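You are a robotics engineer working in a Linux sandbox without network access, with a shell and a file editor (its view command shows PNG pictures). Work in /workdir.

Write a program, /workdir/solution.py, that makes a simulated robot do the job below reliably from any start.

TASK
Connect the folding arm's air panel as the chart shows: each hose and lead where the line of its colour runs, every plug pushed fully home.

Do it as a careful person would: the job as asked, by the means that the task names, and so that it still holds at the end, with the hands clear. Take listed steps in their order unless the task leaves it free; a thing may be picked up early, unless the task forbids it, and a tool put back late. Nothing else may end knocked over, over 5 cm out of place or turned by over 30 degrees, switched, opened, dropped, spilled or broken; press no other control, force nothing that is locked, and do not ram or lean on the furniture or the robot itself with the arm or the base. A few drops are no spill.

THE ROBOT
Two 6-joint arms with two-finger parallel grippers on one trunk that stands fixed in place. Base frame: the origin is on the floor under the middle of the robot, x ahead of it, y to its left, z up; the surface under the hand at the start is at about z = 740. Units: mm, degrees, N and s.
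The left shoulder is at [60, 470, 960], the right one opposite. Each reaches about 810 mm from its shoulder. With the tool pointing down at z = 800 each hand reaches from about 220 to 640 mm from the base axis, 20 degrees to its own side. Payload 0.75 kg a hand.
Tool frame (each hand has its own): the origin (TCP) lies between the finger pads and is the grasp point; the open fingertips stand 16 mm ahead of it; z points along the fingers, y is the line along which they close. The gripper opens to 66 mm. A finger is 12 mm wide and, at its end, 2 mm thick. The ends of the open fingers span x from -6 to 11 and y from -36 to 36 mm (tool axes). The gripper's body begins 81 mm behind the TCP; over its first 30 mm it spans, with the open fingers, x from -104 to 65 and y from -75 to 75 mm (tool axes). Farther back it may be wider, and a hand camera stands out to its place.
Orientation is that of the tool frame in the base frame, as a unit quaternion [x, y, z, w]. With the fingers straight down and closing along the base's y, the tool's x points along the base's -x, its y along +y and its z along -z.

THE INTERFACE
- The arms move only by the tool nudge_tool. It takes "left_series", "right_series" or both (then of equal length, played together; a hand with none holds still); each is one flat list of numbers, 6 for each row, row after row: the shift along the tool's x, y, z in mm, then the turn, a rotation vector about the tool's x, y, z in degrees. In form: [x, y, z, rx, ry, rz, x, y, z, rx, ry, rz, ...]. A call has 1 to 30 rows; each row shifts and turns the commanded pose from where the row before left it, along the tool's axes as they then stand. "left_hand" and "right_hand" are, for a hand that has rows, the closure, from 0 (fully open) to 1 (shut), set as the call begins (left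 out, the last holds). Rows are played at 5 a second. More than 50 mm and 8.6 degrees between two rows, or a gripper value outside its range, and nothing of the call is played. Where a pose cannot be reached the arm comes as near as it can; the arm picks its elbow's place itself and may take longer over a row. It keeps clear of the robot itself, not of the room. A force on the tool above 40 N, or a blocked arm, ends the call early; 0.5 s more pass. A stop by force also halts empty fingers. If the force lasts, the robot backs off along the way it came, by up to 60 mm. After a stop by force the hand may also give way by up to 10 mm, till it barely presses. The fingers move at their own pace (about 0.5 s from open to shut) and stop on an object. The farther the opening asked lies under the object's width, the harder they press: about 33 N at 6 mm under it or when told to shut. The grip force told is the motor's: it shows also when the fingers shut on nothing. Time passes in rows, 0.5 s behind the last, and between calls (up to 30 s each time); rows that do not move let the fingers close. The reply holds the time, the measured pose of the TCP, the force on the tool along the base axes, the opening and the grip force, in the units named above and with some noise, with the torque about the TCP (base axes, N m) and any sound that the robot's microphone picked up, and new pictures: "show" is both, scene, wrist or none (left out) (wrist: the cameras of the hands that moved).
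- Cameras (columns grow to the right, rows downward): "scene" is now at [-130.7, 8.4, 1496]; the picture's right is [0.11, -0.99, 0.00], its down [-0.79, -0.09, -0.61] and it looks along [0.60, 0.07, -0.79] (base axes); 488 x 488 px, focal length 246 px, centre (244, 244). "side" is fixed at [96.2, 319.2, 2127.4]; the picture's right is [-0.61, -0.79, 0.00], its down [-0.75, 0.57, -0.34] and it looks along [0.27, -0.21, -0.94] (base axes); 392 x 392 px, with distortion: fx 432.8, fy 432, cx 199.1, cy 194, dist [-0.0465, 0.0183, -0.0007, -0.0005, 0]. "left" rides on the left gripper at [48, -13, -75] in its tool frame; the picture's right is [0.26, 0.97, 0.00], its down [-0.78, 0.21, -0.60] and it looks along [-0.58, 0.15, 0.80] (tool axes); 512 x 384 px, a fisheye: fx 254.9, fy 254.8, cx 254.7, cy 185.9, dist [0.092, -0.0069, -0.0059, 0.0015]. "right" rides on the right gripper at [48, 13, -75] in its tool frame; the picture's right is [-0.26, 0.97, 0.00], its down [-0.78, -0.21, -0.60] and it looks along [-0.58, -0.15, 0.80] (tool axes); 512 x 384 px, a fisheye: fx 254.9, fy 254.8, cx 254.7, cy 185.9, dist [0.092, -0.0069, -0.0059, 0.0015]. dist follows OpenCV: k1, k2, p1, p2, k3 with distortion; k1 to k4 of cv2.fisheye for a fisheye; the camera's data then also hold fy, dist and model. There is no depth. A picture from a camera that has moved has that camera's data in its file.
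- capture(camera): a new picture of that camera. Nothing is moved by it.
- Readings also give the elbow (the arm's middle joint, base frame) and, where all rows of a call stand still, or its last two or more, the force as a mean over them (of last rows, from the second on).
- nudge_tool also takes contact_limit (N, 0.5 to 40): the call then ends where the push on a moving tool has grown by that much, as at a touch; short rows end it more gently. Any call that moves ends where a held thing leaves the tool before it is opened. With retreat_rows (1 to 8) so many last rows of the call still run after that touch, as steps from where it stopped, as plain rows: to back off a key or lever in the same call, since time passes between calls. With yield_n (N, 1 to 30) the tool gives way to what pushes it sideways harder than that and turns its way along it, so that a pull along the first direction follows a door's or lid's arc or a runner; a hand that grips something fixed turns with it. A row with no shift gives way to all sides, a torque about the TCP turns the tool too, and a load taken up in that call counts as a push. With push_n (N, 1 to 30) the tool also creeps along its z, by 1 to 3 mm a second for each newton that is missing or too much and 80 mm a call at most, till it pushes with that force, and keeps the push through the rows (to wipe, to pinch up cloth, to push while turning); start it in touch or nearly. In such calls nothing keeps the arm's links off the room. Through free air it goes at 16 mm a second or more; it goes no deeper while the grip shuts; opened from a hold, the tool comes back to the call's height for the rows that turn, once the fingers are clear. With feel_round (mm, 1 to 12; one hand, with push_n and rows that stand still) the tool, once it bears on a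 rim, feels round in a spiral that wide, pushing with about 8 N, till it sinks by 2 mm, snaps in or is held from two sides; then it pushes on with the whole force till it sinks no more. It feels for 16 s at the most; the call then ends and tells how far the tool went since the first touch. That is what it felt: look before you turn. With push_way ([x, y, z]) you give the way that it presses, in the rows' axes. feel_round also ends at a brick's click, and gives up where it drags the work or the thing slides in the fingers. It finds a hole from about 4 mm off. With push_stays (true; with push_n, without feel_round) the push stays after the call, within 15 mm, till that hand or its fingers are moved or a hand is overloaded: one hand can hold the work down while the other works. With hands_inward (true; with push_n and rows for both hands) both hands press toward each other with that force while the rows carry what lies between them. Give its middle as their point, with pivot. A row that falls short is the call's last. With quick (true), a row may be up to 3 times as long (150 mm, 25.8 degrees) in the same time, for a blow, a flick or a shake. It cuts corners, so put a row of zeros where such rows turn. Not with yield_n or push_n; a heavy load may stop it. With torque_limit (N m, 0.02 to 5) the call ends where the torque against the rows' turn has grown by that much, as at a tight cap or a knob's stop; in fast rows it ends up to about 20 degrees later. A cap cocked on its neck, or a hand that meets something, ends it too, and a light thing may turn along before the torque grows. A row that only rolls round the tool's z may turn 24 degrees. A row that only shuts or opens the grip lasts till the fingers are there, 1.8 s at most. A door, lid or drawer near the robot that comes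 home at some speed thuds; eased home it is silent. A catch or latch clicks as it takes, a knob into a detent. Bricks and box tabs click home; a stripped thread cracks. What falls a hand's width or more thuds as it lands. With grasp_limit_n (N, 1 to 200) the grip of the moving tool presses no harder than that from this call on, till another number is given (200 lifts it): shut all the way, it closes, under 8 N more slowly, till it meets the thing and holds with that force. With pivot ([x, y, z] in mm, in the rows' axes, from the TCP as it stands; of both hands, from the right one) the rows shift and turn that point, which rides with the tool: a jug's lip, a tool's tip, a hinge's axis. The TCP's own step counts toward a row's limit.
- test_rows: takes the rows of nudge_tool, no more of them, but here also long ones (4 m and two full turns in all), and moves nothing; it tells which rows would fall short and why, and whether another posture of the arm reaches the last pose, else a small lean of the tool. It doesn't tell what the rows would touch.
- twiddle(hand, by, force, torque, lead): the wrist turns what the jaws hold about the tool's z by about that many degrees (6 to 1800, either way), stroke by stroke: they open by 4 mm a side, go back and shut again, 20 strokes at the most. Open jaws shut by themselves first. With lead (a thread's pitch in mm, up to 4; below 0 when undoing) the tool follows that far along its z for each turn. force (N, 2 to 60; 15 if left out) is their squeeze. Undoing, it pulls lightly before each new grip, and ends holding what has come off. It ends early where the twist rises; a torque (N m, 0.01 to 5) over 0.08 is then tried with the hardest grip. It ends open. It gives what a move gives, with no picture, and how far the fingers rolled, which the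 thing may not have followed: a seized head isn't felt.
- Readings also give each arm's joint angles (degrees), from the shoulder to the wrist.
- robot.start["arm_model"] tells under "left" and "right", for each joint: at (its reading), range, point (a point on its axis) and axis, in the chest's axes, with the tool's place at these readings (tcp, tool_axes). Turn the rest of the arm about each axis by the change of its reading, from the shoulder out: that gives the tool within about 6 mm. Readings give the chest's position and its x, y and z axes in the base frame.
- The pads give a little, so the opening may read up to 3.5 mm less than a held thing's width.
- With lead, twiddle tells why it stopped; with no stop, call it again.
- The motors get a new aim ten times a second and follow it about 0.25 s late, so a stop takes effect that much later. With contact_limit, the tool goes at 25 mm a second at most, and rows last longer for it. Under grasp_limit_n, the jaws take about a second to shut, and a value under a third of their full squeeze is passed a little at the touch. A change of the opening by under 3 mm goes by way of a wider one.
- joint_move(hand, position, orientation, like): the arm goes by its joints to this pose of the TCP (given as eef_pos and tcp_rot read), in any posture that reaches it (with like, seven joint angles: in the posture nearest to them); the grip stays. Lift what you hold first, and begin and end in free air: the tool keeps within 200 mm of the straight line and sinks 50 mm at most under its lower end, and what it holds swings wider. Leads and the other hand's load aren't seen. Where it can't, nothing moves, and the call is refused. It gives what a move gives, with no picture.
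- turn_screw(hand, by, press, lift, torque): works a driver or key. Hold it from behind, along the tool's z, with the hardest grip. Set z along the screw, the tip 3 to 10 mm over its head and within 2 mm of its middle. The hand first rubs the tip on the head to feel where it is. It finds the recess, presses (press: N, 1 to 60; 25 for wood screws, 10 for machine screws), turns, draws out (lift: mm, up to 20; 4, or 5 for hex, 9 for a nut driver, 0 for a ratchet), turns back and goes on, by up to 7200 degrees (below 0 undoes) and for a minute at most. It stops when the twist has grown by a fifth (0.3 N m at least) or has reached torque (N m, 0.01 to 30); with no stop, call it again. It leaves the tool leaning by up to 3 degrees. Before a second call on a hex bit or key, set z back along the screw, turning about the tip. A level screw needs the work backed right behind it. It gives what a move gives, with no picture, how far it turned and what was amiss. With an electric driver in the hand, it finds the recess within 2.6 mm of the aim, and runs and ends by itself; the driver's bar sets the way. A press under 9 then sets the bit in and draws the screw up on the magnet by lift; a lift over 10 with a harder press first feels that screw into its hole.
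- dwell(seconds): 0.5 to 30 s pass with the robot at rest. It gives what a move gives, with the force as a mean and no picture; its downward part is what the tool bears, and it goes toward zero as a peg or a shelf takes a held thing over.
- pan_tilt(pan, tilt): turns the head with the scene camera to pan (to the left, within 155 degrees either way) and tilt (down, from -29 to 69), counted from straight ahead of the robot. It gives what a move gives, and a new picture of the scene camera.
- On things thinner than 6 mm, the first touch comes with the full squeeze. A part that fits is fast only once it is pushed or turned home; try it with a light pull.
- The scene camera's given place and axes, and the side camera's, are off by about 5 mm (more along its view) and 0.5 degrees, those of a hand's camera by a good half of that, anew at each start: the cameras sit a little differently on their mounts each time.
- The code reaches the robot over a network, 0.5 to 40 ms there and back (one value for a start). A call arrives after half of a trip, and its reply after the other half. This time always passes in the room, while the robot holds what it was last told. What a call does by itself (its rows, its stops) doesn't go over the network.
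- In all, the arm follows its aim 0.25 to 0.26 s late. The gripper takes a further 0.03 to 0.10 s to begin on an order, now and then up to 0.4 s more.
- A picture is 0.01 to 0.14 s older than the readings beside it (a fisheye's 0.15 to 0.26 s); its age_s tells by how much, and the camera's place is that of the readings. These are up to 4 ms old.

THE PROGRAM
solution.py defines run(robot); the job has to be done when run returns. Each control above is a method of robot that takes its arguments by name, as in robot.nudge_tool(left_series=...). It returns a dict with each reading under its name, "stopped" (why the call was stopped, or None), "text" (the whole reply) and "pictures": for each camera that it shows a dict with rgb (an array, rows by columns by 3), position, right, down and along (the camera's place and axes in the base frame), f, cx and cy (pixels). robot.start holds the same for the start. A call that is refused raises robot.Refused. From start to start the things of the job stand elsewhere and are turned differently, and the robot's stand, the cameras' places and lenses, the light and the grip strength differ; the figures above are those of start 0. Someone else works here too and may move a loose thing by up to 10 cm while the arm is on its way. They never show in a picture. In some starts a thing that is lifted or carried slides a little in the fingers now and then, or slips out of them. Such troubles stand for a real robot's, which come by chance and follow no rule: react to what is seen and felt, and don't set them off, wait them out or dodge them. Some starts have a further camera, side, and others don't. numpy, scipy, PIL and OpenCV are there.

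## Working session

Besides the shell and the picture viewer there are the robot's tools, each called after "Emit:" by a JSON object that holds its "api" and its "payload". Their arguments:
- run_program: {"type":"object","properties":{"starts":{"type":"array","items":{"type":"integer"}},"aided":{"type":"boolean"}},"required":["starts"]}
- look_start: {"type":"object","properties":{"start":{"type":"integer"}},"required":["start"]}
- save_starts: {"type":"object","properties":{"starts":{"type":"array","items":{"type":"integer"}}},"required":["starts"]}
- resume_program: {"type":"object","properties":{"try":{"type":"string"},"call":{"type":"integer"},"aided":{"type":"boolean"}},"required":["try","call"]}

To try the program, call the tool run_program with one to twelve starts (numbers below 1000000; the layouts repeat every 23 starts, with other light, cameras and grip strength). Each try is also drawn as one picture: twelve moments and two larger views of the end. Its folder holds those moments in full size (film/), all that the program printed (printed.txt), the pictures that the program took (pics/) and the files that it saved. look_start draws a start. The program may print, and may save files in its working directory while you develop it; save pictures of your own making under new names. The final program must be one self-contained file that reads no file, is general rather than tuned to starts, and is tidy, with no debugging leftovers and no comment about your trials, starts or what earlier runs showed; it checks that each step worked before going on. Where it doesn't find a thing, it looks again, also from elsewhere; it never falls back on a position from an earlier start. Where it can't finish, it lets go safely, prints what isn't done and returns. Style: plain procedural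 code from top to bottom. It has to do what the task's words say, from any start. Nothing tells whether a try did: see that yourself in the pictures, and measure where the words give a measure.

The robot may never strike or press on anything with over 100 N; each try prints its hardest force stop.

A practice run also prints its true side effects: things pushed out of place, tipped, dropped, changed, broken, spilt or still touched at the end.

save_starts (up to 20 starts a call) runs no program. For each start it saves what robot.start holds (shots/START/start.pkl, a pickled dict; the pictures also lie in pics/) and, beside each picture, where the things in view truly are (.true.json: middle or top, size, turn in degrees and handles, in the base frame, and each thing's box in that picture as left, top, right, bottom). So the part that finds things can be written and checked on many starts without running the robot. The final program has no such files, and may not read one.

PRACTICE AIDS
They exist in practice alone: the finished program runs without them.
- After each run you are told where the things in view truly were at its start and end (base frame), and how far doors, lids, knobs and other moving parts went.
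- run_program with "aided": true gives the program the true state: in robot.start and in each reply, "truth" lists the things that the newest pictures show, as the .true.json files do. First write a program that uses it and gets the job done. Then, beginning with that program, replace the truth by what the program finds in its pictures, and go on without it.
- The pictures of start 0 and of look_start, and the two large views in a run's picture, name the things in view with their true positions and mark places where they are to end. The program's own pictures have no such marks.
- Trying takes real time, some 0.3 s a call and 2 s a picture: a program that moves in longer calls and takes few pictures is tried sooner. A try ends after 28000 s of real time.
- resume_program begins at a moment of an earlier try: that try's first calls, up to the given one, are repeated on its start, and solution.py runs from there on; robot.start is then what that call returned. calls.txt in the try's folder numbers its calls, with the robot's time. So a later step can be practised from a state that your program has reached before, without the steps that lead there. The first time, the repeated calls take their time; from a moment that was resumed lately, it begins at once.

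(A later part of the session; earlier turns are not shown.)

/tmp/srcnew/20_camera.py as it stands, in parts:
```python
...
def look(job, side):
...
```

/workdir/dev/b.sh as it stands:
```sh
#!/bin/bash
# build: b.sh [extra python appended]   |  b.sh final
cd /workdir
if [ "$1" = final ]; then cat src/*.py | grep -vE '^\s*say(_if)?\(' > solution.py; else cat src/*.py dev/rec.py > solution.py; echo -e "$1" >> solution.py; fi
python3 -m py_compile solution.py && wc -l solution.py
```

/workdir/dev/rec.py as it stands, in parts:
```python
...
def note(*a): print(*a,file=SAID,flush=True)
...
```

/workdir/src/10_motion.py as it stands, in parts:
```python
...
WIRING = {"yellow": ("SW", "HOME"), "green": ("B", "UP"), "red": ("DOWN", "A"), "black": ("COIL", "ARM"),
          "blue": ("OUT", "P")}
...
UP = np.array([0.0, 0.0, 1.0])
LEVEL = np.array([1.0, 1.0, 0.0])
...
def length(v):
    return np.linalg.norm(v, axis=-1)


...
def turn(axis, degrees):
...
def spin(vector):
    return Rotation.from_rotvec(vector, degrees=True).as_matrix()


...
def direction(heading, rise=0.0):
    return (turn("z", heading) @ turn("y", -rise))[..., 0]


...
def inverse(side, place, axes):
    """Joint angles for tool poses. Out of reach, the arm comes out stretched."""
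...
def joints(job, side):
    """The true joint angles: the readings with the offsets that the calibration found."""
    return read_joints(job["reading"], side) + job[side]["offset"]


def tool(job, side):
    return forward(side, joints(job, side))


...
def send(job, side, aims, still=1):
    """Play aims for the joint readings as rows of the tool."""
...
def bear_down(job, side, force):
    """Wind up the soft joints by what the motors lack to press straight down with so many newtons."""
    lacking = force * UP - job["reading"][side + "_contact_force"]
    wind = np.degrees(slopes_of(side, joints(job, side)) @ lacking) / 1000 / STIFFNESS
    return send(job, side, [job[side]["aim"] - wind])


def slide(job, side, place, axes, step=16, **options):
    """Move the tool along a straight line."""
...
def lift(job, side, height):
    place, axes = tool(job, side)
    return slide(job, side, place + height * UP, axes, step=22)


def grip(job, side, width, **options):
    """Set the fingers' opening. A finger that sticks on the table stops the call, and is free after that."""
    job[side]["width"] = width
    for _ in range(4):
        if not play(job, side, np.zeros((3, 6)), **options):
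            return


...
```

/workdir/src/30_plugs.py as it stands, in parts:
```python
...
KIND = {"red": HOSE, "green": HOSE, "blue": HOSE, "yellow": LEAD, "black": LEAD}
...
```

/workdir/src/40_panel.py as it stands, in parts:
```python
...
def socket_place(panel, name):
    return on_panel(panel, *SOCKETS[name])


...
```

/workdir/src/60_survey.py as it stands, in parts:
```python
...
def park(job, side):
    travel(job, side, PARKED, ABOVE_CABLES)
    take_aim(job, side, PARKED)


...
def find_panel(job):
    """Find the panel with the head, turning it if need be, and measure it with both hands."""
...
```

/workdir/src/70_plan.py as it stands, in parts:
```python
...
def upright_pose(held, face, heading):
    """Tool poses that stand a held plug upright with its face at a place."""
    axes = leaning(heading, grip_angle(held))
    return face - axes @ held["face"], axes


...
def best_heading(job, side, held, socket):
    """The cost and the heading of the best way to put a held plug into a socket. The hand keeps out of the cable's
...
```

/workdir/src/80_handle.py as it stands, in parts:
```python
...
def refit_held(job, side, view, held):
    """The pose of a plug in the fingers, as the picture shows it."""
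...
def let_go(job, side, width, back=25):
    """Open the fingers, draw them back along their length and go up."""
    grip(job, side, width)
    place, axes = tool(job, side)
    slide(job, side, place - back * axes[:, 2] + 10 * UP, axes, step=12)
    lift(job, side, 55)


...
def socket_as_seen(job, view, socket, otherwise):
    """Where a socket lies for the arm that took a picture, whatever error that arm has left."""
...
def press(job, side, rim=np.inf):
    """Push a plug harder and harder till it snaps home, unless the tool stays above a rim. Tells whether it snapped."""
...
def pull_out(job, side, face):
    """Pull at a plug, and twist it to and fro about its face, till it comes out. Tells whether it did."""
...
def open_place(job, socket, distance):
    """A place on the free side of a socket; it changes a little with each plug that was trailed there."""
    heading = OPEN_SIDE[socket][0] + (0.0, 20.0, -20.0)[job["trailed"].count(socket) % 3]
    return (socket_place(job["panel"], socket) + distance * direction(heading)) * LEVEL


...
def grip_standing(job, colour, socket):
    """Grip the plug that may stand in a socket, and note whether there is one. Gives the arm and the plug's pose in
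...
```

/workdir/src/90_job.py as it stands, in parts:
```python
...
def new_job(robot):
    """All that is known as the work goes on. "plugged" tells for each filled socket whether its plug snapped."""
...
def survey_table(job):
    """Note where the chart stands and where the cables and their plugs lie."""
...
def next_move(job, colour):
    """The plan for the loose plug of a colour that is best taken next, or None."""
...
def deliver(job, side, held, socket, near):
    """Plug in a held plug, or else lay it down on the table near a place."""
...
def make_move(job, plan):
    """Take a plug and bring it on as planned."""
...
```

```bash
cd /workdir/dev; cat > x7.py <<'EOF'
rng=np.random.default_rng(5)
def tz(job,socket):
    s=socket_place(job['panel'],socket)
    T=[t for t in job['robot'].truth if 'plug' in t['name'] and length((np.array(t['centre'])-s)*LEVEL)<10]
    return '%d/%d'%(T[0]['centre'][2],T[0]['tilt']) if T else '-'
def twists(job,side,face,count,done):
    q, aim, (place, axes) = joints(job, side), job[side]["aim"], tool(job, side)
    for n,twist in enumerate(turn("z", np.array([7, -7] * count))):
        if send(job, side, [aim + inverse(side, face + twist @ (place - face), twist @ axes) - q]) or done(): break
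    send(job,side,[aim]); return n+1
def trial(job,col,socket,k):
    side,held=grip_standing(job,col,socket); face=socket_place(job['panel'],socket); pin=KIND[col]['pin']
    if not held: return
    if not pull_out(job,side,face): note('RES stuck'); press(job,side); let_go(job,side,26,120); return
    del job['plugged'][socket]
    lift(job,side,10); heading=best_heading(job,side,held,socket)[1]
    slide(job, side, *upright_pose(held, face + (pin + 15) * UP, heading), learn=True)
    view=look(job,side); held,target=refit_held(job,side,view,held),socket_as_seen(job,view,socket,face)
    err=np.array([rng.choice([-1,1])*rng.uniform(0,5),rng.choice([-1,1])*rng.uniform(3,8),0]); R=spin(turn('z',heading)@err)
    place,axes=upright_pose(held,target+pin*UP+turn("z", heading)[:, :2] @ (-0.7,0),heading); place,axes=target+R@(place-target),R@axes
    job['heard']=''
    for height in (10, 6, 3, 3, 3):
        slide(job, side, place + height * UP, axes, learn=True)
        if height == 3 and length((tool(job, side)[0] - place) * LEVEL) < 1.1: break
    slide(job, side, place - 2 * UP, axes, step=3); rim=place[2]-0.35*pin; snapped=lambda:'snap' in job['heard']
    for force in (9,13,16,19):
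        if bear_down(job,side,force) or snapped() or (force>14 and tool(job,side)[0][2]>rim): break
    out=[socket,'e%d,%d'%tuple(err[:2]),'f%d'%force,tz(job,socket)]
    if snapped(): bear_down(job,side,force+3); out+=['SNAP',tz(job,socket)]
    elif tool(job,side)[0][2]>rim: out+=['RIM']
    else:
        v='abc'[k%3]; out+=['JAM'+v]
        if v=='a':
            for force in (22,25,28):
                if bear_down(job,side,force) or snapped(): break
            out+=[force]
        if v=='b': out+=[twists(job,side,face,3,snapped)]
        if v=='c':
            bear_down(job,side,0); grip(job,side,0,grasp_limit_n=2); grip(job,side,0,grasp_limit_n=200)
            for force in (9,13,16,19,22):
                if bear_down(job,side,force) or snapped(): break
            out+=[force]
        out+=[snapped(),tz(job,socket)]
    bear_down(job,side,0); out+=['rel',tz(job,socket)]; note('RES',*out)
    if snapped(): job['plugged'][socket]=True; let_go(job,side,26,40)
    else:
        lift(job,side,25); deliver(job,side,held,socket,{"colour": col, "face": open_place(job, socket, 170), "axis": direction(0.0)})
    return 'JAM' in str(out)
_trail=trail
def _run(robot):
    global trail,rng
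    rng=np.random.default_rng(int(robot.start['left_eef_pos'][0]*10))
    job=new_job(robot); find_panel(job); survey_table(job); k=int(rng.integers(3))
    for col in ('yellow','green','red'):
        socket=WIRING[col][0]
        for _ in range(7):
            for _ in range(3):
                trail=_trail
                plan=socket not in job['plugged'] and next_move(job,col)
                if plan: make_move(job,plan)
            trail=lambda *a:None
            if socket in job['plugged']: k+=bool(trial(job,col,socket,k))
    park(job,'left'); park(job,'right')
EOF
./b.sh "$(cat x7.py)"
```

```text
1668 solution.py
```

Emit:
{"api": "run_program", "payload": {"starts": [49,21,26,89,47,77], "aided": true}}

```text
start 49: the program ran to its end; ended at 1024 s after 873 calls; force stops 4, the hardest at 40 N; side effects: none; picture: runs/031_start49/film.png
truly, at the start (base frame, mm): blue hose middle [399.0, 446.0, 743.0]; blue hose plug middle [398.0, 334.0, 747.0], turned -174.0 degrees; blue hose plug middle [445.0, 343.0, 747.0], turned -174.0 degrees; red hose middle [542.0, 417.0, 743.0]; red hose plug middle [501.0, 311.0, 747.0], turned -1.0 degrees; red hose plug middle [549.0, 304.0, 747.0], turned 0.0 degrees; green hose middle [434.0, -299.0, 743.0]; green hose plug middle [403.0, -191.0, 747.0], turned 8.0 degrees; green hose plug middle [451.0, -187.0, 747.0], turned 13.0 degrees; black lead middle [597.0, -323.0, 743.0]; black lead plug middle [576.0, -214.0, 746.0], turned 6.0 degrees; black lead plug middle [624.0, -215.0, 746.0], turned 14.0 degrees; yellow lead middle [674.0, 388.0, 743.0]; yellow lead plug middle [603.0, 304.0, 746.0], turned 110.0 degrees; yellow lead plug middle [646.0, 281.0, 746.0], turned 80.0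 degrees
truly, at the end (base frame, mm): blue hose middle [398.0, 447.0, 743.0]; blue hose plug middle [398.0, 334.0, 747.0], turned 179.0 degrees; blue hose plug middle [444.0, 344.0, 748.0], turned 109.0 degrees; red hose middle [600.0, 272.0, 784.0]; red hose plug middle [481.0, 367.0, 748.0], turned 52.0 degrees; red hose plug middle [580.0, 200.0, 797.0], turned 180.0 degrees; green hose middle [435.0, 35.0, 793.0]; green hose plug middle [458.0, -24.0, 797.0], turned 65.0 degrees; green hose plug middle [367.0, -36.0, 748.0], turned -36.0 degrees; black lead middle [597.0, -323.0, 743.0]; black lead plug middle [576.0, -214.0, 746.0], turned 6.0 degrees; black lead plug middle [624.0, -215.0, 746.0], turned 14.0 degrees; yellow lead middle [646.0, 178.0, 780.0]; yellow lead plug middle [596.0, 307.0, 747.0], turned 31.0 degrees; yellow lead plug middle [579.0, 143.0, 799.0], turned 167.0 degrees
real 938 sim 1023.9 6, the hardest at 40 N

start 21: the program ran to its end; ended at 1075 s after 927 calls; force stops 5, the hardest at 40 N; side effects: none; picture: runs/031_start21/film.png
truly, at the start (base frame, mm): blue hose middle [399.0, 318.0, 743.0]; blue hose plug middle [390.0, 205.0, 747.0], turned -178.0 degrees; blue hose plug middle [438.0, 212.0, 747.0], turned -177.0 degrees; red hose middle [496.0, 339.0, 743.0]; red hose plug middle [482.0, 227.0, 747.0], turned 12.0 degrees; red hose plug middle [529.0, 231.0, 747.0], turned 14.0 degrees; green hose middle [295.0, -332.0, 743.0]; green hose plug middle [280.0, -220.0, 747.0], turned -1.0 degrees; green hose plug middle [328.0, -224.0, 747.0], turned 5.0 degrees; black lead middle [577.0, -405.0, 743.0]; black lead plug middle [542.0, -300.0, 746.0], turned 14.0 degrees; black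 lead plug middle [589.0, -295.0, 746.0], turned 22.0 degrees; yellow lead middle [585.0, 300.0, 743.0]; yellow lead plug middle [580.0, 190.0, 746.0], turned 147.0 degrees; yellow lead plug middle [627.0, 198.0, 746.0], turned 117.0 degrees; chart middle [755.0, 33.0, 873.0], turned -90.0 degrees
truly, at the end (base frame, mm): blue hose middle [397.0, 317.0, 743.0]; blue hose plug middle [390.0, 205.0, 748.0], turned -178.0 degrees; red hose middle [544.0, 65.0, 777.0]; red hose plug middle [503.0, 184.0, 748.0], turned 27.0 degrees; red hose plug middle [580.0, 99.0, 796.0], turned 55.0 degrees; green hose middle [433.0, -66.0, 792.0]; green hose plug middle [458.0, -124.0, 796.0], turned 86.0 degrees; green hose plug middle [373.0, -144.0, 748.0], turned -31.0 degrees; black lead middle [577.0, -405.0, 743.0]; black lead plug middle [542.0, -300.0, 746.0], turned 14.0 degrees; black lead plug middle [589.0, -295.0, 746.0], turned 22.0 degrees; yellow lead middle [625.0, 103.0, 796.0]; yellow lead plug middle [540.0, 222.0, 747.0], turned 40.0 degrees; yellow lead plug middle [580.0, 42.0, 799.0], turned 161.0 degrees
real 1055 sim 1075.1 5, the hardest at 40 N

start 26: the program ran to its end; ended at 979 s after 852 calls; force stops 3, the hardest at 40 N; side effects: none; picture: runs/031_start26/film.png
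truly, at the start (base frame, mm): blue hose middle [399.0, 446.0, 743.0]; blue hose plug middle [398.0, 334.0, 747.0], turned -174.0 degrees; blue hose plug middle [445.0, 343.0, 747.0], turned -174.0 degrees; red hose middle [542.0, 417.0, 743.0]; red hose plug middle [501.0, 311.0, 747.0], turned -1.0 degrees; red hose plug middle [549.0, 304.0, 747.0], turned 0.0 degrees; green hose middle [434.0, -299.0, 743.0]; green hose plug middle [403.0, -191.0, 747.0], turned 8.0 degrees; green hose plug middle [451.0, -187.0, 747.0], turned 13.0 degrees; black lead middle [597.0, -323.0, 743.0]; black lead plug middle [576.0, -214.0, 746.0], turned 6.0 degrees; black lead plug middle [624.0, -215.0, 746.0], turned 14.0 degrees; yellow lead middle [674.0, 388.0, 743.0]; yellow lead plug middle [603.0, 304.0, 746.0], turned 110.0 degrees; yellow lead plug middle [646.0, 281.0, 746.0], turned 80.0 degrees
truly, at the end (base frame, mm): blue hose middle [399.0, 446.0, 743.0]; blue hose plug middle [398.0, 334.0, 747.0], turned -174.0 degrees; blue hose plug middle [445.0, 343.0, 747.0], turned -174.0 degrees; red hose middle [654.0, 187.0, 796.0]; red hose plug middle [571.0, 247.0, 748.0], turned 73.0 degrees; red hose plug middle [580.0, 200.0, 796.0], turned 151.0 degrees; green hose middle [436.0, 27.0, 787.0]; green hose plug middle [458.0, -25.0, 796.0], turned 70.0 degrees; green hose plug middle [397.0, -68.0, 747.0], turned -13.0 degrees; black lead middle [597.0, -323.0, 743.0]; black lead plug middle [576.0, -214.0, 746.0], turned 6.0 degrees; black lead plug middle [624.0, -215.0, 746.0], turned 14.0 degrees; yellow lead middle [654.0, 212.0, 781.0]; yellow lead plug middle [660.0, 373.0, 747.0], turned 2.0 degrees; yellow lead plug middle [579.0, 143.0, 799.0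], turned 168.0 degrees
real 863 sim 979.0 3, the hardest at 40 N

start 89: the program ran to its end; ended at 1055 s after 895 calls; force stops 5, the hardest at 40 N; side effects: none; picture: runs/031_start89/film.png
truly, at the start (base frame, mm): blue hose middle [357.0, 361.0, 743.0]; blue hose plug middle [305.0, 261.0, 747.0], turned 159.0 degrees; blue hose plug middle [352.0, 249.0, 747.0], turned 160.0 degrees; red hose middle [484.0, 481.0, 743.0]; red hose plug middle [486.0, 368.0, 747.0], turned 21.0 degrees; red hose plug middle [532.0, 379.0, 747.0], turned 22.0 degrees; green hose middle [268.0, -231.0, 743.0]; green hose plug middle [287.0, -120.0, 747.0], turned -18.0 degrees; green hose plug middle [331.0, -138.0, 747.0], turned -13.0 degrees; black lead middle [626.0, -285.0, 743.0]; black lead plug middle [549.0, -205.0, 746.0], turned 39.0 degrees; black lead plug middle [590.0, -180.0, 746.0], turned 47.0 degrees; yellow lead middle [631.0, 489.0, 743.0]; yellow lead plug middle [597.0, 383.0, 746.0], turned 132.0 degrees; yellow lead plug middle [645.0, 379.0, 746.0], turned 102.0 degrees
truly, at the end (base frame, mm): blue hose middle [357.0, 361.0, 743.0]; blue hose plug middle [305.0, 261.0, 747.0], turned 159.0 degrees; blue hose plug middle [352.0, 249.0, 747.0], turned 160.0 degrees; red hose middle [558.0, 243.0, 779.0]; red hose plug middle [580.0, 251.0, 797.0], turned 11.0 degrees; red hose plug middle [552.0, 368.0, 747.0], turned 135.0 degrees; green hose middle [484.0, 58.0, 795.0]; green hose plug middle [458.0, 26.0, 796.0], turned 80.0 degrees; green hose plug middle [383.0, 30.0, 756.0], turned 118.0 degrees; black lead middle [626.0, -285.0, 743.0]; black lead plug middle [549.0, -205.0, 746.0], turned 39.0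 degrees; black lead plug middle [590.0, -180.0, 746.0], turned 47.0 degrees; yellow lead middle [631.0, 264.0, 779.0]; yellow lead plug middle [565.0, 403.0, 746.0], turned 36.0 degrees; yellow lead plug middle [579.0, 193.0, 799.0], turned 172.0 degrees
real 987 sim 1055.3 5, the hardest at 40 N

start 47: the program ran to its end; ended at 1049 s after 893 calls; force stops 0; side effects: none; picture: runs/031_start47/film.png
truly, at the start (base frame, mm): blue hose middle [316.0, 298.0, 743.0]; blue hose plug middle [294.0, 188.0, 747.0], turned 175.0 degrees; blue hose plug middle [341.0, 189.0, 747.0], turned 176.0 degrees; red hose middle [484.0, 438.0, 743.0]; red hose plug middle [486.0, 326.0, 747.0], turned 21.0 degrees; red hose plug middle [533.0, 337.0, 747.0], turned 22.0 degrees; green hose middle [401.0, -220.0, 744.0]; green hose plug middle [326.0, -134.0, 747.0], turned 27.0 degrees; green hose plug middle [370.0, -114.0, 747.0], turned 46.0 degrees; black lead middle [450.0, -296.0, 743.0]; black lead plug middle [405.0, -195.0, 746.0], turned 18.0 degrees; black lead plug middle [452.0, -186.0, 746.0], turned 32.0 degrees; yellow lead middle [628.0, 387.0, 743.0]; yellow lead plug middle [661.0, 281.0, 746.0], turned 167.0 degrees; yellow lead plug middle [702.0, 305.0, 746.0], turned 137.0 degrees
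truly, at the end (base frame, mm): blue hose middle [316.0, 298.0, 743.0]; blue hose plug middle [294.0, 188.0, 747.0], turned 4.0 degrees; blue hose plug middle [341.0, 189.0, 747.0], turned 176.0 degrees; red hose middle [593.0, 263.0, 780.0]; red hose plug middle [462.0, 349.0, 748.0], turned 60.0 degrees; red hose plug middle [580.0, 200.0, 796.0], turned 144.0 degrees; green hose middle [420.0, 15.0, 780.0]; green hose plug middle [316.0, 6.0, 748.0], turned 29.0 degrees; green hose plug middle [458.0, -25.0, 796.0], turned 43.0 degrees; black lead middle [450.0, -296.0, 743.0]; black lead plug middle [405.0, -195.0, 747.0], turned 22.0 degrees; black lead plug middle [452.0, -186.0, 746.0], turned 32.0 degrees; yellow lead middle [644.0, 208.0, 785.0]; yellow lead plug middle [591.0, 342.0, 747.0], turned 28.0 degrees; yellow lead plug middle [580.0, 144.0, 799.0], turned 146.0 degrees
real 995 sim 1048.8 2

start 77: the program ran to its end; ended at 1048 s after 897 calls; force stops 3, the hardest at 40 N; side effects: none; picture: runs/031_start77/film.png
truly, at the start (base frame, mm): blue hose middle [289.0, 337.0, 743.0]; blue hose plug middle [321.0, 229.0, 747.0], turned -157.0 degrees; blue hose plug middle [363.0, 252.0, 747.0], turned -157.0 degrees; red hose middle [492.0, 395.0, 743.0]; red hose plug middle [443.0, 294.0, 747.0], turned -6.0 degrees; red hose plug middle [489.0, 282.0, 747.0], turned -5.0 degrees; green hose middle [405.0, -305.0, 743.0]; green hose plug middle [321.0, -230.0, 747.0], turned 40.0 degrees; green hose plug middle [360.0, -202.0, 747.0], turned 45.0 degrees; black lead middle [615.0, -334.0, 743.0]; black lead plug middle [564.0, -236.0, 746.0], turned 23.0 degrees; black lead plug middle [610.0, -223.0,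 746.0], turned 31.0 degrees; yellow lead middle [589.0, 474.0, 743.0]; yellow lead plug middle [559.0, 367.0, 746.0], turned 134.0 degrees; yellow lead plug middle [607.0, 365.0, 746.0], turned 104.0 degrees
truly, at the end (base frame, mm): blue hose middle [289.0, 337.0, 743.0]; blue hose plug middle [321.0, 229.0, 747.0], turned -157.0 degrees; blue hose plug middle [363.0, 252.0, 747.0], turned -157.0 degrees; red hose middle [551.0, 212.0, 779.0]; red hose plug middle [476.0, 350.0, 748.0], turned 42.0 degrees; red hose plug middle [579.0, 200.0, 796.0], turned 47.0 degrees; green hose middle [436.0, 38.0, 795.0]; green hose plug middle [458.0, -24.0, 796.0], turned 64.0 degrees; green hose plug middle [297.0, 111.0, 748.0], turned 70.0 degrees; black lead middle [615.0, -334.0, 743.0]; black lead plug middle [564.0, -236.0, 746.0], turned 23.0 degrees; black lead plug middle [610.0, -223.0, 746.0], turned 31.0 degrees; yellow lead middle [648.0, 164.0, 778.0]; yellow lead plug middle [633.0, 310.0, 747.0], turned 15.0 degrees; yellow lead plug middle [579.0, 142.0, 799.0], turned 131.0 degrees
real 968 sim 1048.0 4, the hardest at 40 N
```

```bash
cd /workdir; cp old/v11_final.py solution.py; md5sum solution.py; ls src dev old; grep -h RES runs/031_start*/said.txt | head -150
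```

```text
5c254241742f7006b3c70cfd8b22e319  solution.py
dev:
a1.py
a2.py
a3.py
b.sh
ba0.py
cal.py
cal2.py
cam.py
col.py
crop.py
e.py
e1.py
ed.py
ex1.py
ex2.py
ex3.py
ex4.py
ex5.py
ex6.py
exl.py
exlib.py
fitrod.py
fitrod2.py
fitrod3.py
jm.py
lay.py
mkheld.py
mklay.py
mkloose.py
mv.py
p.sh
pan.py
pl.py
ps.sh
pv.py
q.sh
r.sh
rec.py
res.sh
rod.py
s.sh
s1.py
s2.py
s3.py
strat.py
t1.py
t10.py
t11.py
t12.py
t13.py
t14.py
t15.py
t16.py
t17.py
t18.py
t19.py
t2.py
t20.py
t21.py
t22.py
t23.py
t24.py
t25.py
t26.py
t27.py
t28.py
t3.py
t30.py
t31.py
t32.py
t33.py
t34.py
t35.py
t36.py
t37.py
t38.py
t39.py
t4.py
t40.py
t41.py
t42.py
t43.py
t44.py
t45.py
t46.py
t47.py
t48.py
t5.py
t6.py
t7.py
t8.py
t9.py
tools.py
top.py
view.py
w.sh
world.py
x1.py
x2.py
x3.py
x4.py
x5.py
x6.py
x7.py
z1.py
z2.py
zoom.py

old:
10_motion.py
20_camera.py
30_plugs.py
40_panel.py
60_survey.py
v10
v11
v11_final.py
v3
v4
v5
v6
v7
v8
v9

src:
10_motion.py
20_camera.py
30_plugs.py
40_panel.py
50_room.py
60_survey.py
70_plan.py
80_handle.py
90_job.py
RES SW e3,-4 f19 - SNAP - rel -
RES SW e0,3 f16 - SNAP - rel -
RES SW e4,-3 f19 - SNAP - rel -
RES SW e2,4 f13 - SNAP - rel -
RES SW e-2,-7 f19 - JAMb 2 True - rel -
RES SW e1,3 f16 - SNAP - rel -
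RES SW e2,3 f19 - SNAP - rel -
RES B e0,-6 f19 - JAMc 22 False - rel -
RES B e0,7 f19 - JAMa 28 True - rel -
RES B e-4,-5 f19 - JAMb 2 True - rel -
RES B e0,-6 f19 - JAMc 22 True - rel -
RES B e3,-5 f19 - JAMa 28 False - rel -
RES B e-3,-3 f19 - JAMb 1 True - rel -
RES B e-1,-7 f19 - JAMc 22 False - rel -
RES DOWN e0,-5 f19 - JAMa 28 False - rel -
RES DOWN e-1,-4 f19 - JAMb 4 True - rel -
RES DOWN e-1,5 f19 - SNAP - rel -
RES DOWN e0,7 f19 801/5 JAMc 22 False 798/5 rel -
RES DOWN e-3,-5 f19 - JAMa 28 False - rel -
RES DOWN e-1,6 f16 - SNAP - rel -
RES DOWN e-4,-7 f19 - JAMb 6 False - rel -
RES SW e0,-7 f19 802/9 JAMa 25 True 799/9 rel 799/9
RES SW e-3,3 f16 799/4 SNAP 799/4 rel 799/4
RES SW e-4,-4 f19 799/6 SNAP 799/6 rel 799/6
RES SW e-1,-6 f19 799/11 SNAP 799/11 rel 799/10
RES SW e0,-5 f19 799/6 SNAP 799/6 rel 799/6
RES SW e3,-4 f19 799/6 SNAP 799/6 rel 799/6
RES SW e-1,-4 f19 799/7 SNAP 799/7 rel 799/5
RES B e3,5 f19 801/6 JAMb 2 True 796/2 rel 796/2
RES B e0,-6 f19 801/7 JAMc 22 False 800/5 rel 799/5
RES B e4,4 f19 802/7 JAMa 28 True 797/5 rel 796/5
RES B e-4,-7 f19 802/9 JAMb 4 True 797/7 rel 797/7
RES B e3,-7 f19 802/11 JAMc 22 False 802/10 rel 802/9
RES B e0,-3 f19 800/3 JAMa 22 True 796/4 rel 796/3
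RES B e-2,-3 f19 801/4 JAMb 1 True 796/3 rel 796/3
RES DOWN e-3,-4 f19 801/5 JAMc 22 False 800/5 rel 799/4
RES DOWN e-1,-7 f19 802/11 JAMa 28 False 802/11 rel 802/8
RES DOWN e-2,-4 f19 801/7 JAMb 2 True 796/4 rel 796/4
RES DOWN e0,4 f19 796/3 SNAP 796/3 rel 796/3
RES DOWN e4,4 f19 801/6 JAMc 22 False 800/6 rel 800/6
RES DOWN e0,3 f16 810/3 RIM rel 810/3
RES DOWN e2,-5 f19 802/8 JAMa 28 False 801/9 rel 801/8
RES SW e0,4 f16 - SNAP - rel 799/4
RES SW e1,-4 f19 - SNAP - rel -
RES SW e3,-3 f19 - SNAP - rel -
RES SW e-1,3 f16 - SNAP - rel -
RES SW e-1,5 f19 - SNAP - rel -
RES SW e2,-4 f19 - SNAP - rel -
RES SW e-4,3 f19 - SNAP - rel -
RES B e0,-6 f19 802/8 JAMb 2 True 796/5 rel 797/5
RES B e-1,-4 f19 801/6 JAMc 22 False 800/6 rel 800/5
RES B e-3,-3 f16 806/5 RIM rel 803/6
RES B e1,-6 f19 802/9 JAMa 28 False 801/8 rel 800/7
RES B e4,-3 f19 801/7 JAMb 2 True 796/4 rel 796/4
RES B e-3,-5 f19 801/7 JAMc 22 False 800/5 rel 800/5
RES B e-3,-3 f19 801/5 JAMa 28 True 796/5 rel 796/4
RES DOWN e4,6 f19 800/3 JAMb 1 True - rel -
RES DOWN e0,-3 f19 - JAMc 19 True - rel -
RES DOWN e0,5 f16 - SNAP - rel -
RES DOWN e-2,-3 f19 - JAMa 28 True - rel -
RES DOWN e-4,-7 f19 - JAMb 6 False - rel -
RES DOWN e3,-4 f19 - JAMc 22 False - rel -
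RES DOWN e0,7 f19 - SNAP - rel -
RES SW e-2,-6 f19 - JAMc 22 False - rel -
RES SW e-1,5 f19 799/6 SNAP 799/6 rel 799/6
RES SW e0,-6 f19 - JAMa 28 False - rel -
RES SW e0,6 f16 799/6 SNAP 799/6 rel 799/6
RES SW e2,-7 f19 - JAMb 2 True - rel -
RES SW e4,-7 f19 - JAMc 22 False - rel -
RES SW e0,-6 f19 - JAMa 25 True 799/10 rel -
RES B e0,-6 f19 - JAMb 4 True 796/4 rel 796/4
RES B e3,4 f19 801/5 JAMc 22 False 800/5 rel 800/5
RES B e0,-7 f19 - JAMa 28 False - rel 800/6
RES B e0,-7 f19 - JAMb 4 True 796/3 rel 796/3
RES B e0,4 f19 796/1 SNAP 796/1 rel 796/2
RES B e1,5 f19 800/5 JAMc 19 True 797/4 rel 796/3
RES B e4,-4 f19 802/7 JAMa 28 True 797/6 rel 797/5
RES DOWN e0,-4 f19 802/9 JAMb 2 True 797/7 rel 797/4
RES DOWN e-3,-5 f19 802/9 JAMc 22 False 801/7 rel 801/6
RES DOWN e3,-6 f19 - JAMa 28 False - rel 800/7
RES DOWN e-1,-4 f19 802/7 JAMb 2 True 796/5 rel 796/5
RES DOWN e1,-3 f19 801/6 JAMc 19 True 797/4 rel 797/3
RES DOWN e-4,-5 f19 802/9 JAMa 28 False 801/11 rel 801/10
RES DOWN e3,-4 f19 - JAMb 2 True 796/5 rel 797/5
RES SW e0,-5 f19 799/6 SNAP 799/6 rel 799/6
RES SW e0,4 f16 798/2 SNAP 798/1 rel 798/1
RES SW e3,-7 f19 802/9 JAMc 19 True 799/8 rel 799/8
RES SW e4,6 f19 802/8 JAMa 22 True 799/7 rel 799/7
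RES SW e-1,-7 f19 802/8 JAMb 1 True 799/8 rel 799/7
RES SW e0,-3 f19 799/9 SNAP 799/10 rel 799/9
RES SW e3,-5 f19 799/8 SNAP 799/7 rel 799/6
RES B e-3,-5 f19 802/6 JAMc 22 False 800/5 rel 799/4
RES B e0,3 f16 796/3 SNAP 796/2 rel 796/2
RES B e-4,7 f19 802/7 JAMa 25 True 797/5 rel 797/4
RES B e0,-5 f19 801/7 JAMb 2 True 796/5 rel 796/5
RES B e3,3 f19 800/4 JAMc 16 True 796/2 rel 796/3
RES B e-2,5 f19 796/4 SNAP 796/3 rel 796/3
RES B e2,-5 f19 796/3 SNAP 796/3 rel 796/2
RES DOWN e0,-3 f19 802/8 JAMa 28 False 801/9 rel 801/8
RES DOWN e2,5 f16 - RIM rel -
RES DOWN e-1,-7 f16 809/8 RIM rel 809/8
RES DOWN e2,7 f19 801/5 JAMb 1 True 796/2 rel 796/3
RES DOWN e0,-6 f19 802/8 JAMc 22 False 799/4 rel 798/4
RES DOWN e-1,-3 f19 801/7 JAMa 28 False 800/7 rel 800/7
RES DOWN e2,-6 f19 802/8 JAMb 2 True 796/4 rel 796/4
RES SW e4,-3 f19 802/8 JAMa 22 True 799/8 rel 799/8
RES SW e3,3 f19 799/6 SNAP 799/6 rel 799/6
RES SW e1,-6 f19 802/9 JAMb 2 True 799/9 rel 799/9
RES SW e2,-6 f19 802/8 JAMc 16 True 799/6 rel 799/6
RES SW e3,6 f19 799/7 SNAP 799/7 rel 799/7
RES SW e-2,-4 f19 799/5 SNAP 799/5 rel 799/4
RES SW e0,-4 f16 799/4 SNAP 799/5 rel 799/5
RES B e-2,4 f19 799/4 JAMa 22 True 796/3 rel 796/2
RES B e-2,3 f16 798/2 SNAP 796/2 rel 796/2
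RES B e-2,-4 f19 802/7 JAMb 2 True 797/6 rel 797/6
RES B e4,-5 f19 802/10 JAMc 22 False 802/9 rel 802/8
RES B e1,3 f19 796/2 SNAP 796/2 rel 796/2
RES B e2,6 f19 801/7 JAMa 28 False 800/7 rel 798/7
RES B e0,6 f19 800/5 JAMb 2 True 796/3 rel 796/3
RES DOWN e-4,5 f19 800/4 JAMc 19 True 797/4 rel 796/4
RES DOWN e-2,-5 f19 801/6 JAMa 28 False 799/7 rel 798/4
RES DOWN e-3,4 f16 808/25 RIM rel 808/26
RES DOWN e-2,7 f19 801/5 JAMb 2 True 796/2 rel 796/3
RES DOWN e1,7 f19 801/6 JAMc 22 False 800/6 rel 800/6
RES DOWN e-4,7 f19 801/5 JAMa 25 True 796/4 rel 796/4
RES DOWN e-4,-4 f19 802/9 JAMb 4 True 797/8 rel 797/8
```

```bash
cd /workdir; cat dev/x7.py; cat dev/x6.py; cat dev/b.sh; wc -l src/*.py
```

```text
rng=np.random.default_rng(5)
def tz(job,socket):
    s=socket_place(job['panel'],socket)
    T=[t for t in job['robot'].truth if 'plug' in t['name'] and length((np.array(t['centre'])-s)*LEVEL)<10]
    return '%d/%d'%(T[0]['centre'][2],T[0]['tilt']) if T else '-'
def twists(job,side,face,count,done):
    q, aim, (place, axes) = joints(job, side), job[side]["aim"], tool(job, side)
    for n,twist in enumerate(turn("z", np.array([7, -7] * count))):
        if send(job, side, [aim + inverse(side, face + twist @ (place - face), twist @ axes) - q]) or done(): break
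    send(job,side,[aim]); return n+1
def trial(job,col,socket,k):
    side,held=grip_standing(job,col,socket); face=socket_place(job['panel'],socket); pin=KIND[col]['pin']
    if not held: return
    if not pull_out(job,side,face): note('RES stuck'); press(job,side); let_go(job,side,26,120); return
    del job['plugged'][socket]
    lift(job,side,10); heading=best_heading(job,side,held,socket)[1]
    slide(job, side, *upright_pose(held, face + (pin + 15) * UP, heading), learn=True)
    view=look(job,side); held,target=refit_held(job,side,view,held),socket_as_seen(job,view,socket,face)
    err=np.array([rng.choice([-1,1])*rng.uniform(0,5),rng.choice([-1,1])*rng.uniform(3,8),0]); R=spin(turn('z',heading)@err)
    place,axes=upright_pose(held,target+pin*UP+turn("z", heading)[:, :2] @ (-0.7,0),heading); place,axes=target+R@(place-target),R@axes
    job['heard']=''
    for height in (10, 6, 3, 3, 3):
        slide(job, side, place + height * UP, axes, learn=True)
        if height == 3 and length((tool(job, side)[0] - place) * LEVEL) < 1.1: break
    slide(job, side, place - 2 * UP, axes, step=3); rim=place[2]-0.35*pin; snapped=lambda:'snap' in job['heard']
    for force in (9,13,16,19):
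        if bear_down(job,side,force) or snapped() or (force>14 and tool(job,side)[0][2]>rim): break
    out=[socket,'e%d,%d'%tuple(err[:2]),'f%d'%force,tz(job,socket)]
    if snapped(): bear_down(job,side,force+3); out+=['SNAP',tz(job,socket)]
    elif tool(job,side)[0][2]>rim: out+=['RIM']
    else:
        v='abc'[k%3]; out+=['JAM'+v]
        if v=='a':
            for force in (22,25,28):
                if bear_down(job,side,force) or snapped(): break
            out+=[force]
        if v=='b': out+=[twists(job,side,face,3,snapped)]
        if v=='c':
            bear_down(job,side,0); grip(job,side,0,grasp_limit_n=2); grip(job,side,0,grasp_limit_n=200)
            for force in (9,13,16,19,22):
                if bear_down(job,side,force) or snapped(): break
            out+=[force]
        out+=[snapped(),tz(job,socket)]
    bear_down(job,side,0); out+=['rel',tz(job,socket)]; note('RES',*out)
    if snapped(): job['plugged'][socket]=True; let_go(job,side,26,40)
    else:
        lift(job,side,25); deliver(job,side,held,socket,{"colour": col, "face": open_place(job, socket, 170), "axis": direction(0.0)})
    return 'JAM' in str(out)
_trail=trail
def _run(robot):
    global trail,rng
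    rng=np.random.default_rng(int(robot.start['left_eef_pos'][0]*10))
    job=new_job(robot); find_panel(job); survey_table(job); k=int(rng.integers(3))
    for col in ('yellow','green','red'):
        socket=WIRING[col][0]
        for _ in range(7):
            for _ in range(3):
                trail=_trail
                plan=socket not in job['plugged'] and next_move(job,col)
                if plan: make_move(job,plan)
            trail=lambda *a:None
            if socket in job['plugged']: k+=bool(trial(job,col,socket,k))
    park(job,'left'); park(job,'right')
VAR=[0]
VARIANTS=[(230,1000,230,880),(250,1010,150,890),(240,1040,130,890)]
def trail(job, side, held, socket):
    far,top,near,bottom=VARIANTS[VAR[0]]
    places=open_place(job,socket,far)+top*UP,open_place(job,socket,near)+bottom*UP
    job["hints"][held["colour"]] = open_place(job, socket, 170)
    headings = np.arange(-180.0, 180.0, 6.0)
    high, low = (inverse(side, *upright_pose(held, p, headings)) for p in places)
    best = np.argmin(strain(high).clip(0, 99) + strain(low).clip(0, 99) + ((headings - OPEN_SIDE[socket][1]) / 20)**2)
    stop = travel(job, side, high[best], top)
    job["reading"] = job["robot"].dwell(seconds=1.5)
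    return stop or slide(job, side, *forward(side, low[best]), step=22)
def result(job,col,socket,label):
    plan=next_move(job,col)
    job["robot"].capture(camera="scene")
    s=socket_place(job['panel'],socket)*LEVEL
    T=[t for t in job['robot'].truth if t['name'].startswith(col) and 'plug' in t['name'] and length((np.array(t['centre'])-s)*LEVEL)>12]
    v=np.array(T[0]['centre'])-s if T else np.zeros(3)
    note('RES',socket,label,VAR[0],'%d %d %d'%(length(v*LEVEL),(bearing(v)-OPEN_SIDE[socket][0]+180)%360-180,v[2]),'%d'%((bearing(plan['plug']['axis'])-bearing(v)+180)%360-180) if plan else 999,'%d'%plan['cost'] if plan else 99)
def _run(robot):
    job=new_job(robot); find_panel(job); survey_table(job)
    k=int(robot.start['left_eef_pos'][0]*10+robot.start['right_eef_pos'][1]*10)
    for col in WIRING:
        socket=WIRING[col][0]; k+=1; VAR[0]=k%3
        for _ in range(4):
            plan=socket not in job['plugged'] and next_move(job,col)
            if plan: make_move(job,plan)
        if socket not in job['plugged']: continue
        result(job,col,socket,'first')
        for n in (1,2)*(col in ('yellow','green','red')):
            VAR[0]=(k+n)%3
            if socket in job['plugged']: redo(job,col,socket); result(job,col,socket,'redo')
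    park(job,'left'); park(job,'right')
#!/bin/bash
# build: b.sh [extra python appended]   |  b.sh final
cd /workdir
if [ "$1" = final ]; then cat src/*.py | grep -vE '^\s*say(_if)?\(' > solution.py; else cat src/*.py dev/rec.py > solution.py; echo -e "$1" >> solution.py; fi
python3 -m py_compile solution.py && wc -l solution.py
  264 src/10_motion.py
  104 src/20_camera.py
  227 src/30_plugs.py
  132 src/40_panel.py
   85 src/50_room.py
  142 src/60_survey.py
  167 src/70_plan.py
  253 src/80_handle.py
  170 src/90_job.py
 1544 total
```

```bash
cd /workdir; for v in a b c; do echo -n "$v: "; grep -h RES runs/031_start*/said.txt | grep JAM$v | awk '{print ($0 ~ /True/)}' | sort | uniq -c | tr '\n' ' '; echo; done; grep -h RES runs/031_start*/said.txt | grep JAMb | grep False; grep -il "stop" runs/031_start*/said.txt; grep -i -B2 -A2 "stop" runs/031_start*/said.txt | cut -c1-200 | head -80
```

```text
a:      14 0      13 1 
b:       2 0      26 1 
c:      18 0       8 1 
RES DOWN e-4,-7 f19 - JAMb 6 False - rel -
RES DOWN e-4,-7 f19 - JAMb 6 False - rel -
runs/031_start21/said.txt
runs/031_start26/said.txt
runs/031_start49/said.txt
runs/031_start77/said.txt
runs/031_start89/said.txt
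runs/031_start21/said.txt-612   socket [-1.2  1.4  0. ] 2 True
runs/031_start21/said.txt-RES DOWN e0,-5 f19 - JAMa 28 False - rel -
runs/031_start21/said.txt:   [627]  the force on the tool passed its limit at 40 N (the readings are from {'d in row 3 (left hand)': 'the force on the tool passed its limit at 40 N (the readings are f
runs/031_start21/said.txt-627  plug in DOWN left cost 2.0 8.0
runs/031_start21/said.txt:   [629]  the force on the tool passed its limit at 40 N (the readings are from {'d in row 4 (left hand)': 'the force on the tool passed its limit at 40 N (the readings are f
runs/031_start21/said.txt:   [630]  the force on the tool passed its limit at 40 N (the readings are from {'d in row 4 (left hand)': 'the force on the tool passed its limit at 40 N (the readings are f
runs/031_start21/said.txt:   [631]  the force on the tool passed its limit at 40 N (the readings are from {'d in row 5 (left hand)': 'the force on the tool passed its limit at 40 N (the readings are f
runs/031_start21/said.txt:   [633]  the force on the tool passed its limit at 40 N (the readings are from {'d in row 4 (left hand)': 'the force on the tool passed its limit at 40 N (the readings are f
runs/031_start21/said.txt-638   held along 32.0 perp -4.5 y -0.0 a 25.0 s0.61 o13.3 T589,101,853/24
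runs/031_start21/said.txt-638   socket [ 0. -0.  0.] 0 False
--
runs/031_start26/said.txt-RES B e0,-6 f19 801/7 JAMc 22 False 800/5 rel 799/5
runs/031_start26/said.txt-350  plug in B right cost 1.1 96.0
runs/031_start26/said.txt:   [351]  the force on the tool passed its limit at 40 N (the readings are from {' in row 2 (right hand)': 'the force on the tool passed its limit at 40 N (the readings are f
runs/031_start26/said.txt:   [353]  the force on the tool passed its limit at 40 N (the readings are from {' in row 4 (right hand)': 'the force on the tool passed its limit at 40 N (the readings are f
runs/031_start26/said.txt:   [355]  the force on the tool passed its limit at 40 N (the readings are from {' in row 4 (right hand)': 'the force on the tool passed its limit at 40 N (the readings are f
runs/031_start26/said.txt-360   held along 33.5 perp -10.7 y -1.7 a 49.4 s0.70 o13.8 T460,-18,852/3
runs/031_start26/said.txt-360   socket [ 0.9 -0.8 -0.7] 5 False
--
runs/031_start49/said.txt-RES SW e0,-6 f19 - JAMa 28 False - rel -
runs/031_start49/said.txt-174  plug in SW left cost 1.1 8.0
runs/031_start49/said.txt:   [175]  the force on the tool passed its limit at 40 N (the readings are from {'d in row 3 (left hand)': 'the force on the tool passed its limit at 40 N (the readings are f
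runs/031_start49/said.txt-   [177]  the arm was blocked; the commanded pose is now the measured one {'d in row 5 (left hand)': 'the arm was blocked; the commanded pose is now the measured one'}
runs/031_start49/said.txt-180  STANDING yellow SW left 12.0 0.8 T586,352,747/90 T580,143,802/1
--
runs/031_start49/said.txt-RES SW e4,-7 f19 - JAMc 22 False - rel -
runs/031_start49/said.txt-272  plug in SW left cost 0.8 12.0
runs/031_start49/said.txt:   [273]  the force on the tool passed its limit at 40 N (the readings are from {'d in row 3 (left hand)': 'the force on the tool passed its limit at 40 N (the readings are f
runs/031_start49/said.txt:   [274]  the force on the tool passed its limit at 40 N (the readings are from {'d in row 4 (left hand)': 'the force on the tool passed its limit at 40 N (the readings are f
runs/031_start49/said.txt-   [275]  the arm was blocked; the commanded pose is now the measured one {'d in row 5 (left hand)': 'the arm was blocked; the commanded pose is now the measured one'}
runs/031_start49/said.txt-278   held along 31.3 perp -2.9 y 0.3 a 27.6 s0.59 o11.5 T586,144,847/19
--
runs/031_start49/said.txt-RES B e0,-7 f19 - JAMa 28 False - rel 800/6
runs/031_start49/said.txt-456  plug in B right cost 1.1 96.0
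runs/031_start49/said.txt:   [457]  the force on the tool passed its limit at 40 N (the readings are from {' in row 3 (right hand)': 'the force on the tool passed its limit at 40 N (the readings are f
runs/031_start49/said.txt-462   held along 28.4 perp -4.5 y -0.4 a 52.0 s0.81 o13.2 T462,-22,853/0
runs/031_start49/said.txt-462   socket [-0.5 -1.7 -1.7] 4 False
--
runs/031_start77/said.txt-RES B e-3,-5 f19 802/6 JAMc 22 False 800/5 rel 799/4
runs/031_start77/said.txt-327  plug in B right cost 0.8 96.0
runs/031_start77/said.txt:   [328]  the force on the tool passed its limit at 40 N (the readings are from {' in row 3 (right hand)': 'the force on the tool passed its limit at 40 N (the readings are f
runs/031_start77/said.txt-   [330]  the arm was blocked; the commanded pose is now the measured one {' in row 5 (right hand)': 'the arm was blocked; the commanded pose is now the measured one'}
runs/031_start77/said.txt:   [332]  the force on the tool passed its limit at 40 N (the readings are from {' in row 5 (right hand)': 'the force on the tool passed its limit at 40 N (the readings are f
runs/031_start77/said.txt-337   held along 34.4 perp -10.0 y 0.2 a 45.4 s0.71 o13.8 T459,-15,851/2
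runs/031_start77/said.txt-337   socket [ 0.1  0.1 -2.3] 4 False
--
runs/031_start77/said.txt-RES DOWN e0,-6 f19 802/8 JAMc 22 False 799/4 rel 798/4
runs/031_start77/said.txt-801  plug in DOWN left cost 3.5 12.0
runs/031_start77/said.txt:   [802]  the force on the tool passed its limit at 40 N (the readings are from {'d in row 2 (left hand)': 'the force on the tool passed its limit at 40 N (the readings are f
runs/031_start77/said.txt-807   held along 27.7 perp -12.4 y -1.7 a 57.8 s0.73 o13.8 T585,200,846/5
runs/031_start77/said.txt-807   socket [-2.4  3.2 -0.5] 1 True
--
runs/031_start89/said.txt-RES B e2,6 f19 801/7 JAMa 28 False 800/7 rel 798/7
runs/031_start89/said.txt-497  plug in B right cost 1.2 92.0
runs/031_start89/said.txt:   [498]  the force on the tool passed its limit at 40 N (the readings are from {' in row 3 (right hand)': 'the force on the tool passed its limit at 40 N (the readings are f
runs/031_start89/said.txt:   [499]  the force on the tool passed its limit at 40 N (the readings are from {' in row 4 (right hand)': 'the force on the tool passed its limit at 40 N (the readings are f
runs/031_start89/said.txt:   [500]  the force on the tool passed its limit at 40 N (the readings are from {' in row 5 (right hand)': 'the force on the tool passed its limit at 40 N (the readings are f
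runs/031_start89/said.txt:   [502]  the force on the tool passed its limit at 40 N (the readings are from {' in row 4 (right hand)': 'the force on the tool passed its limit at 40 N (the readings are f
runs/031_start89/said.txt-507   held along 31.5 perp -4.3 y -1.1 a 34.5 s0.71 o13.6 T459,33,855/14
runs/031_start89/said.txt-507   socket [ 1.8 -0.3 -3.4] 5 False
--
runs/031_start89/said.txt-RES DOWN e-2,-5 f19 801/6 JAMa 28 False 799/7 rel 798/4
runs/031_start89/said.txt-670  plug in DOWN left cost 1.4 12.0
runs/031_start89/said.txt:   [671]  the force on the tool passed its limit at 40 N (the readings are from {'d in row 2 (left hand)': 'the force on the tool passed its limit at 40 N (the readings are f
runs/031_start89/said.txt-676   held along 30.1 perp -5.9 y -0.1 a 43.1 s0.74 o13.6 T583,249,848/5
runs/031_start89/said.txt-676   socket [0. 0. 0.] 0 False
```

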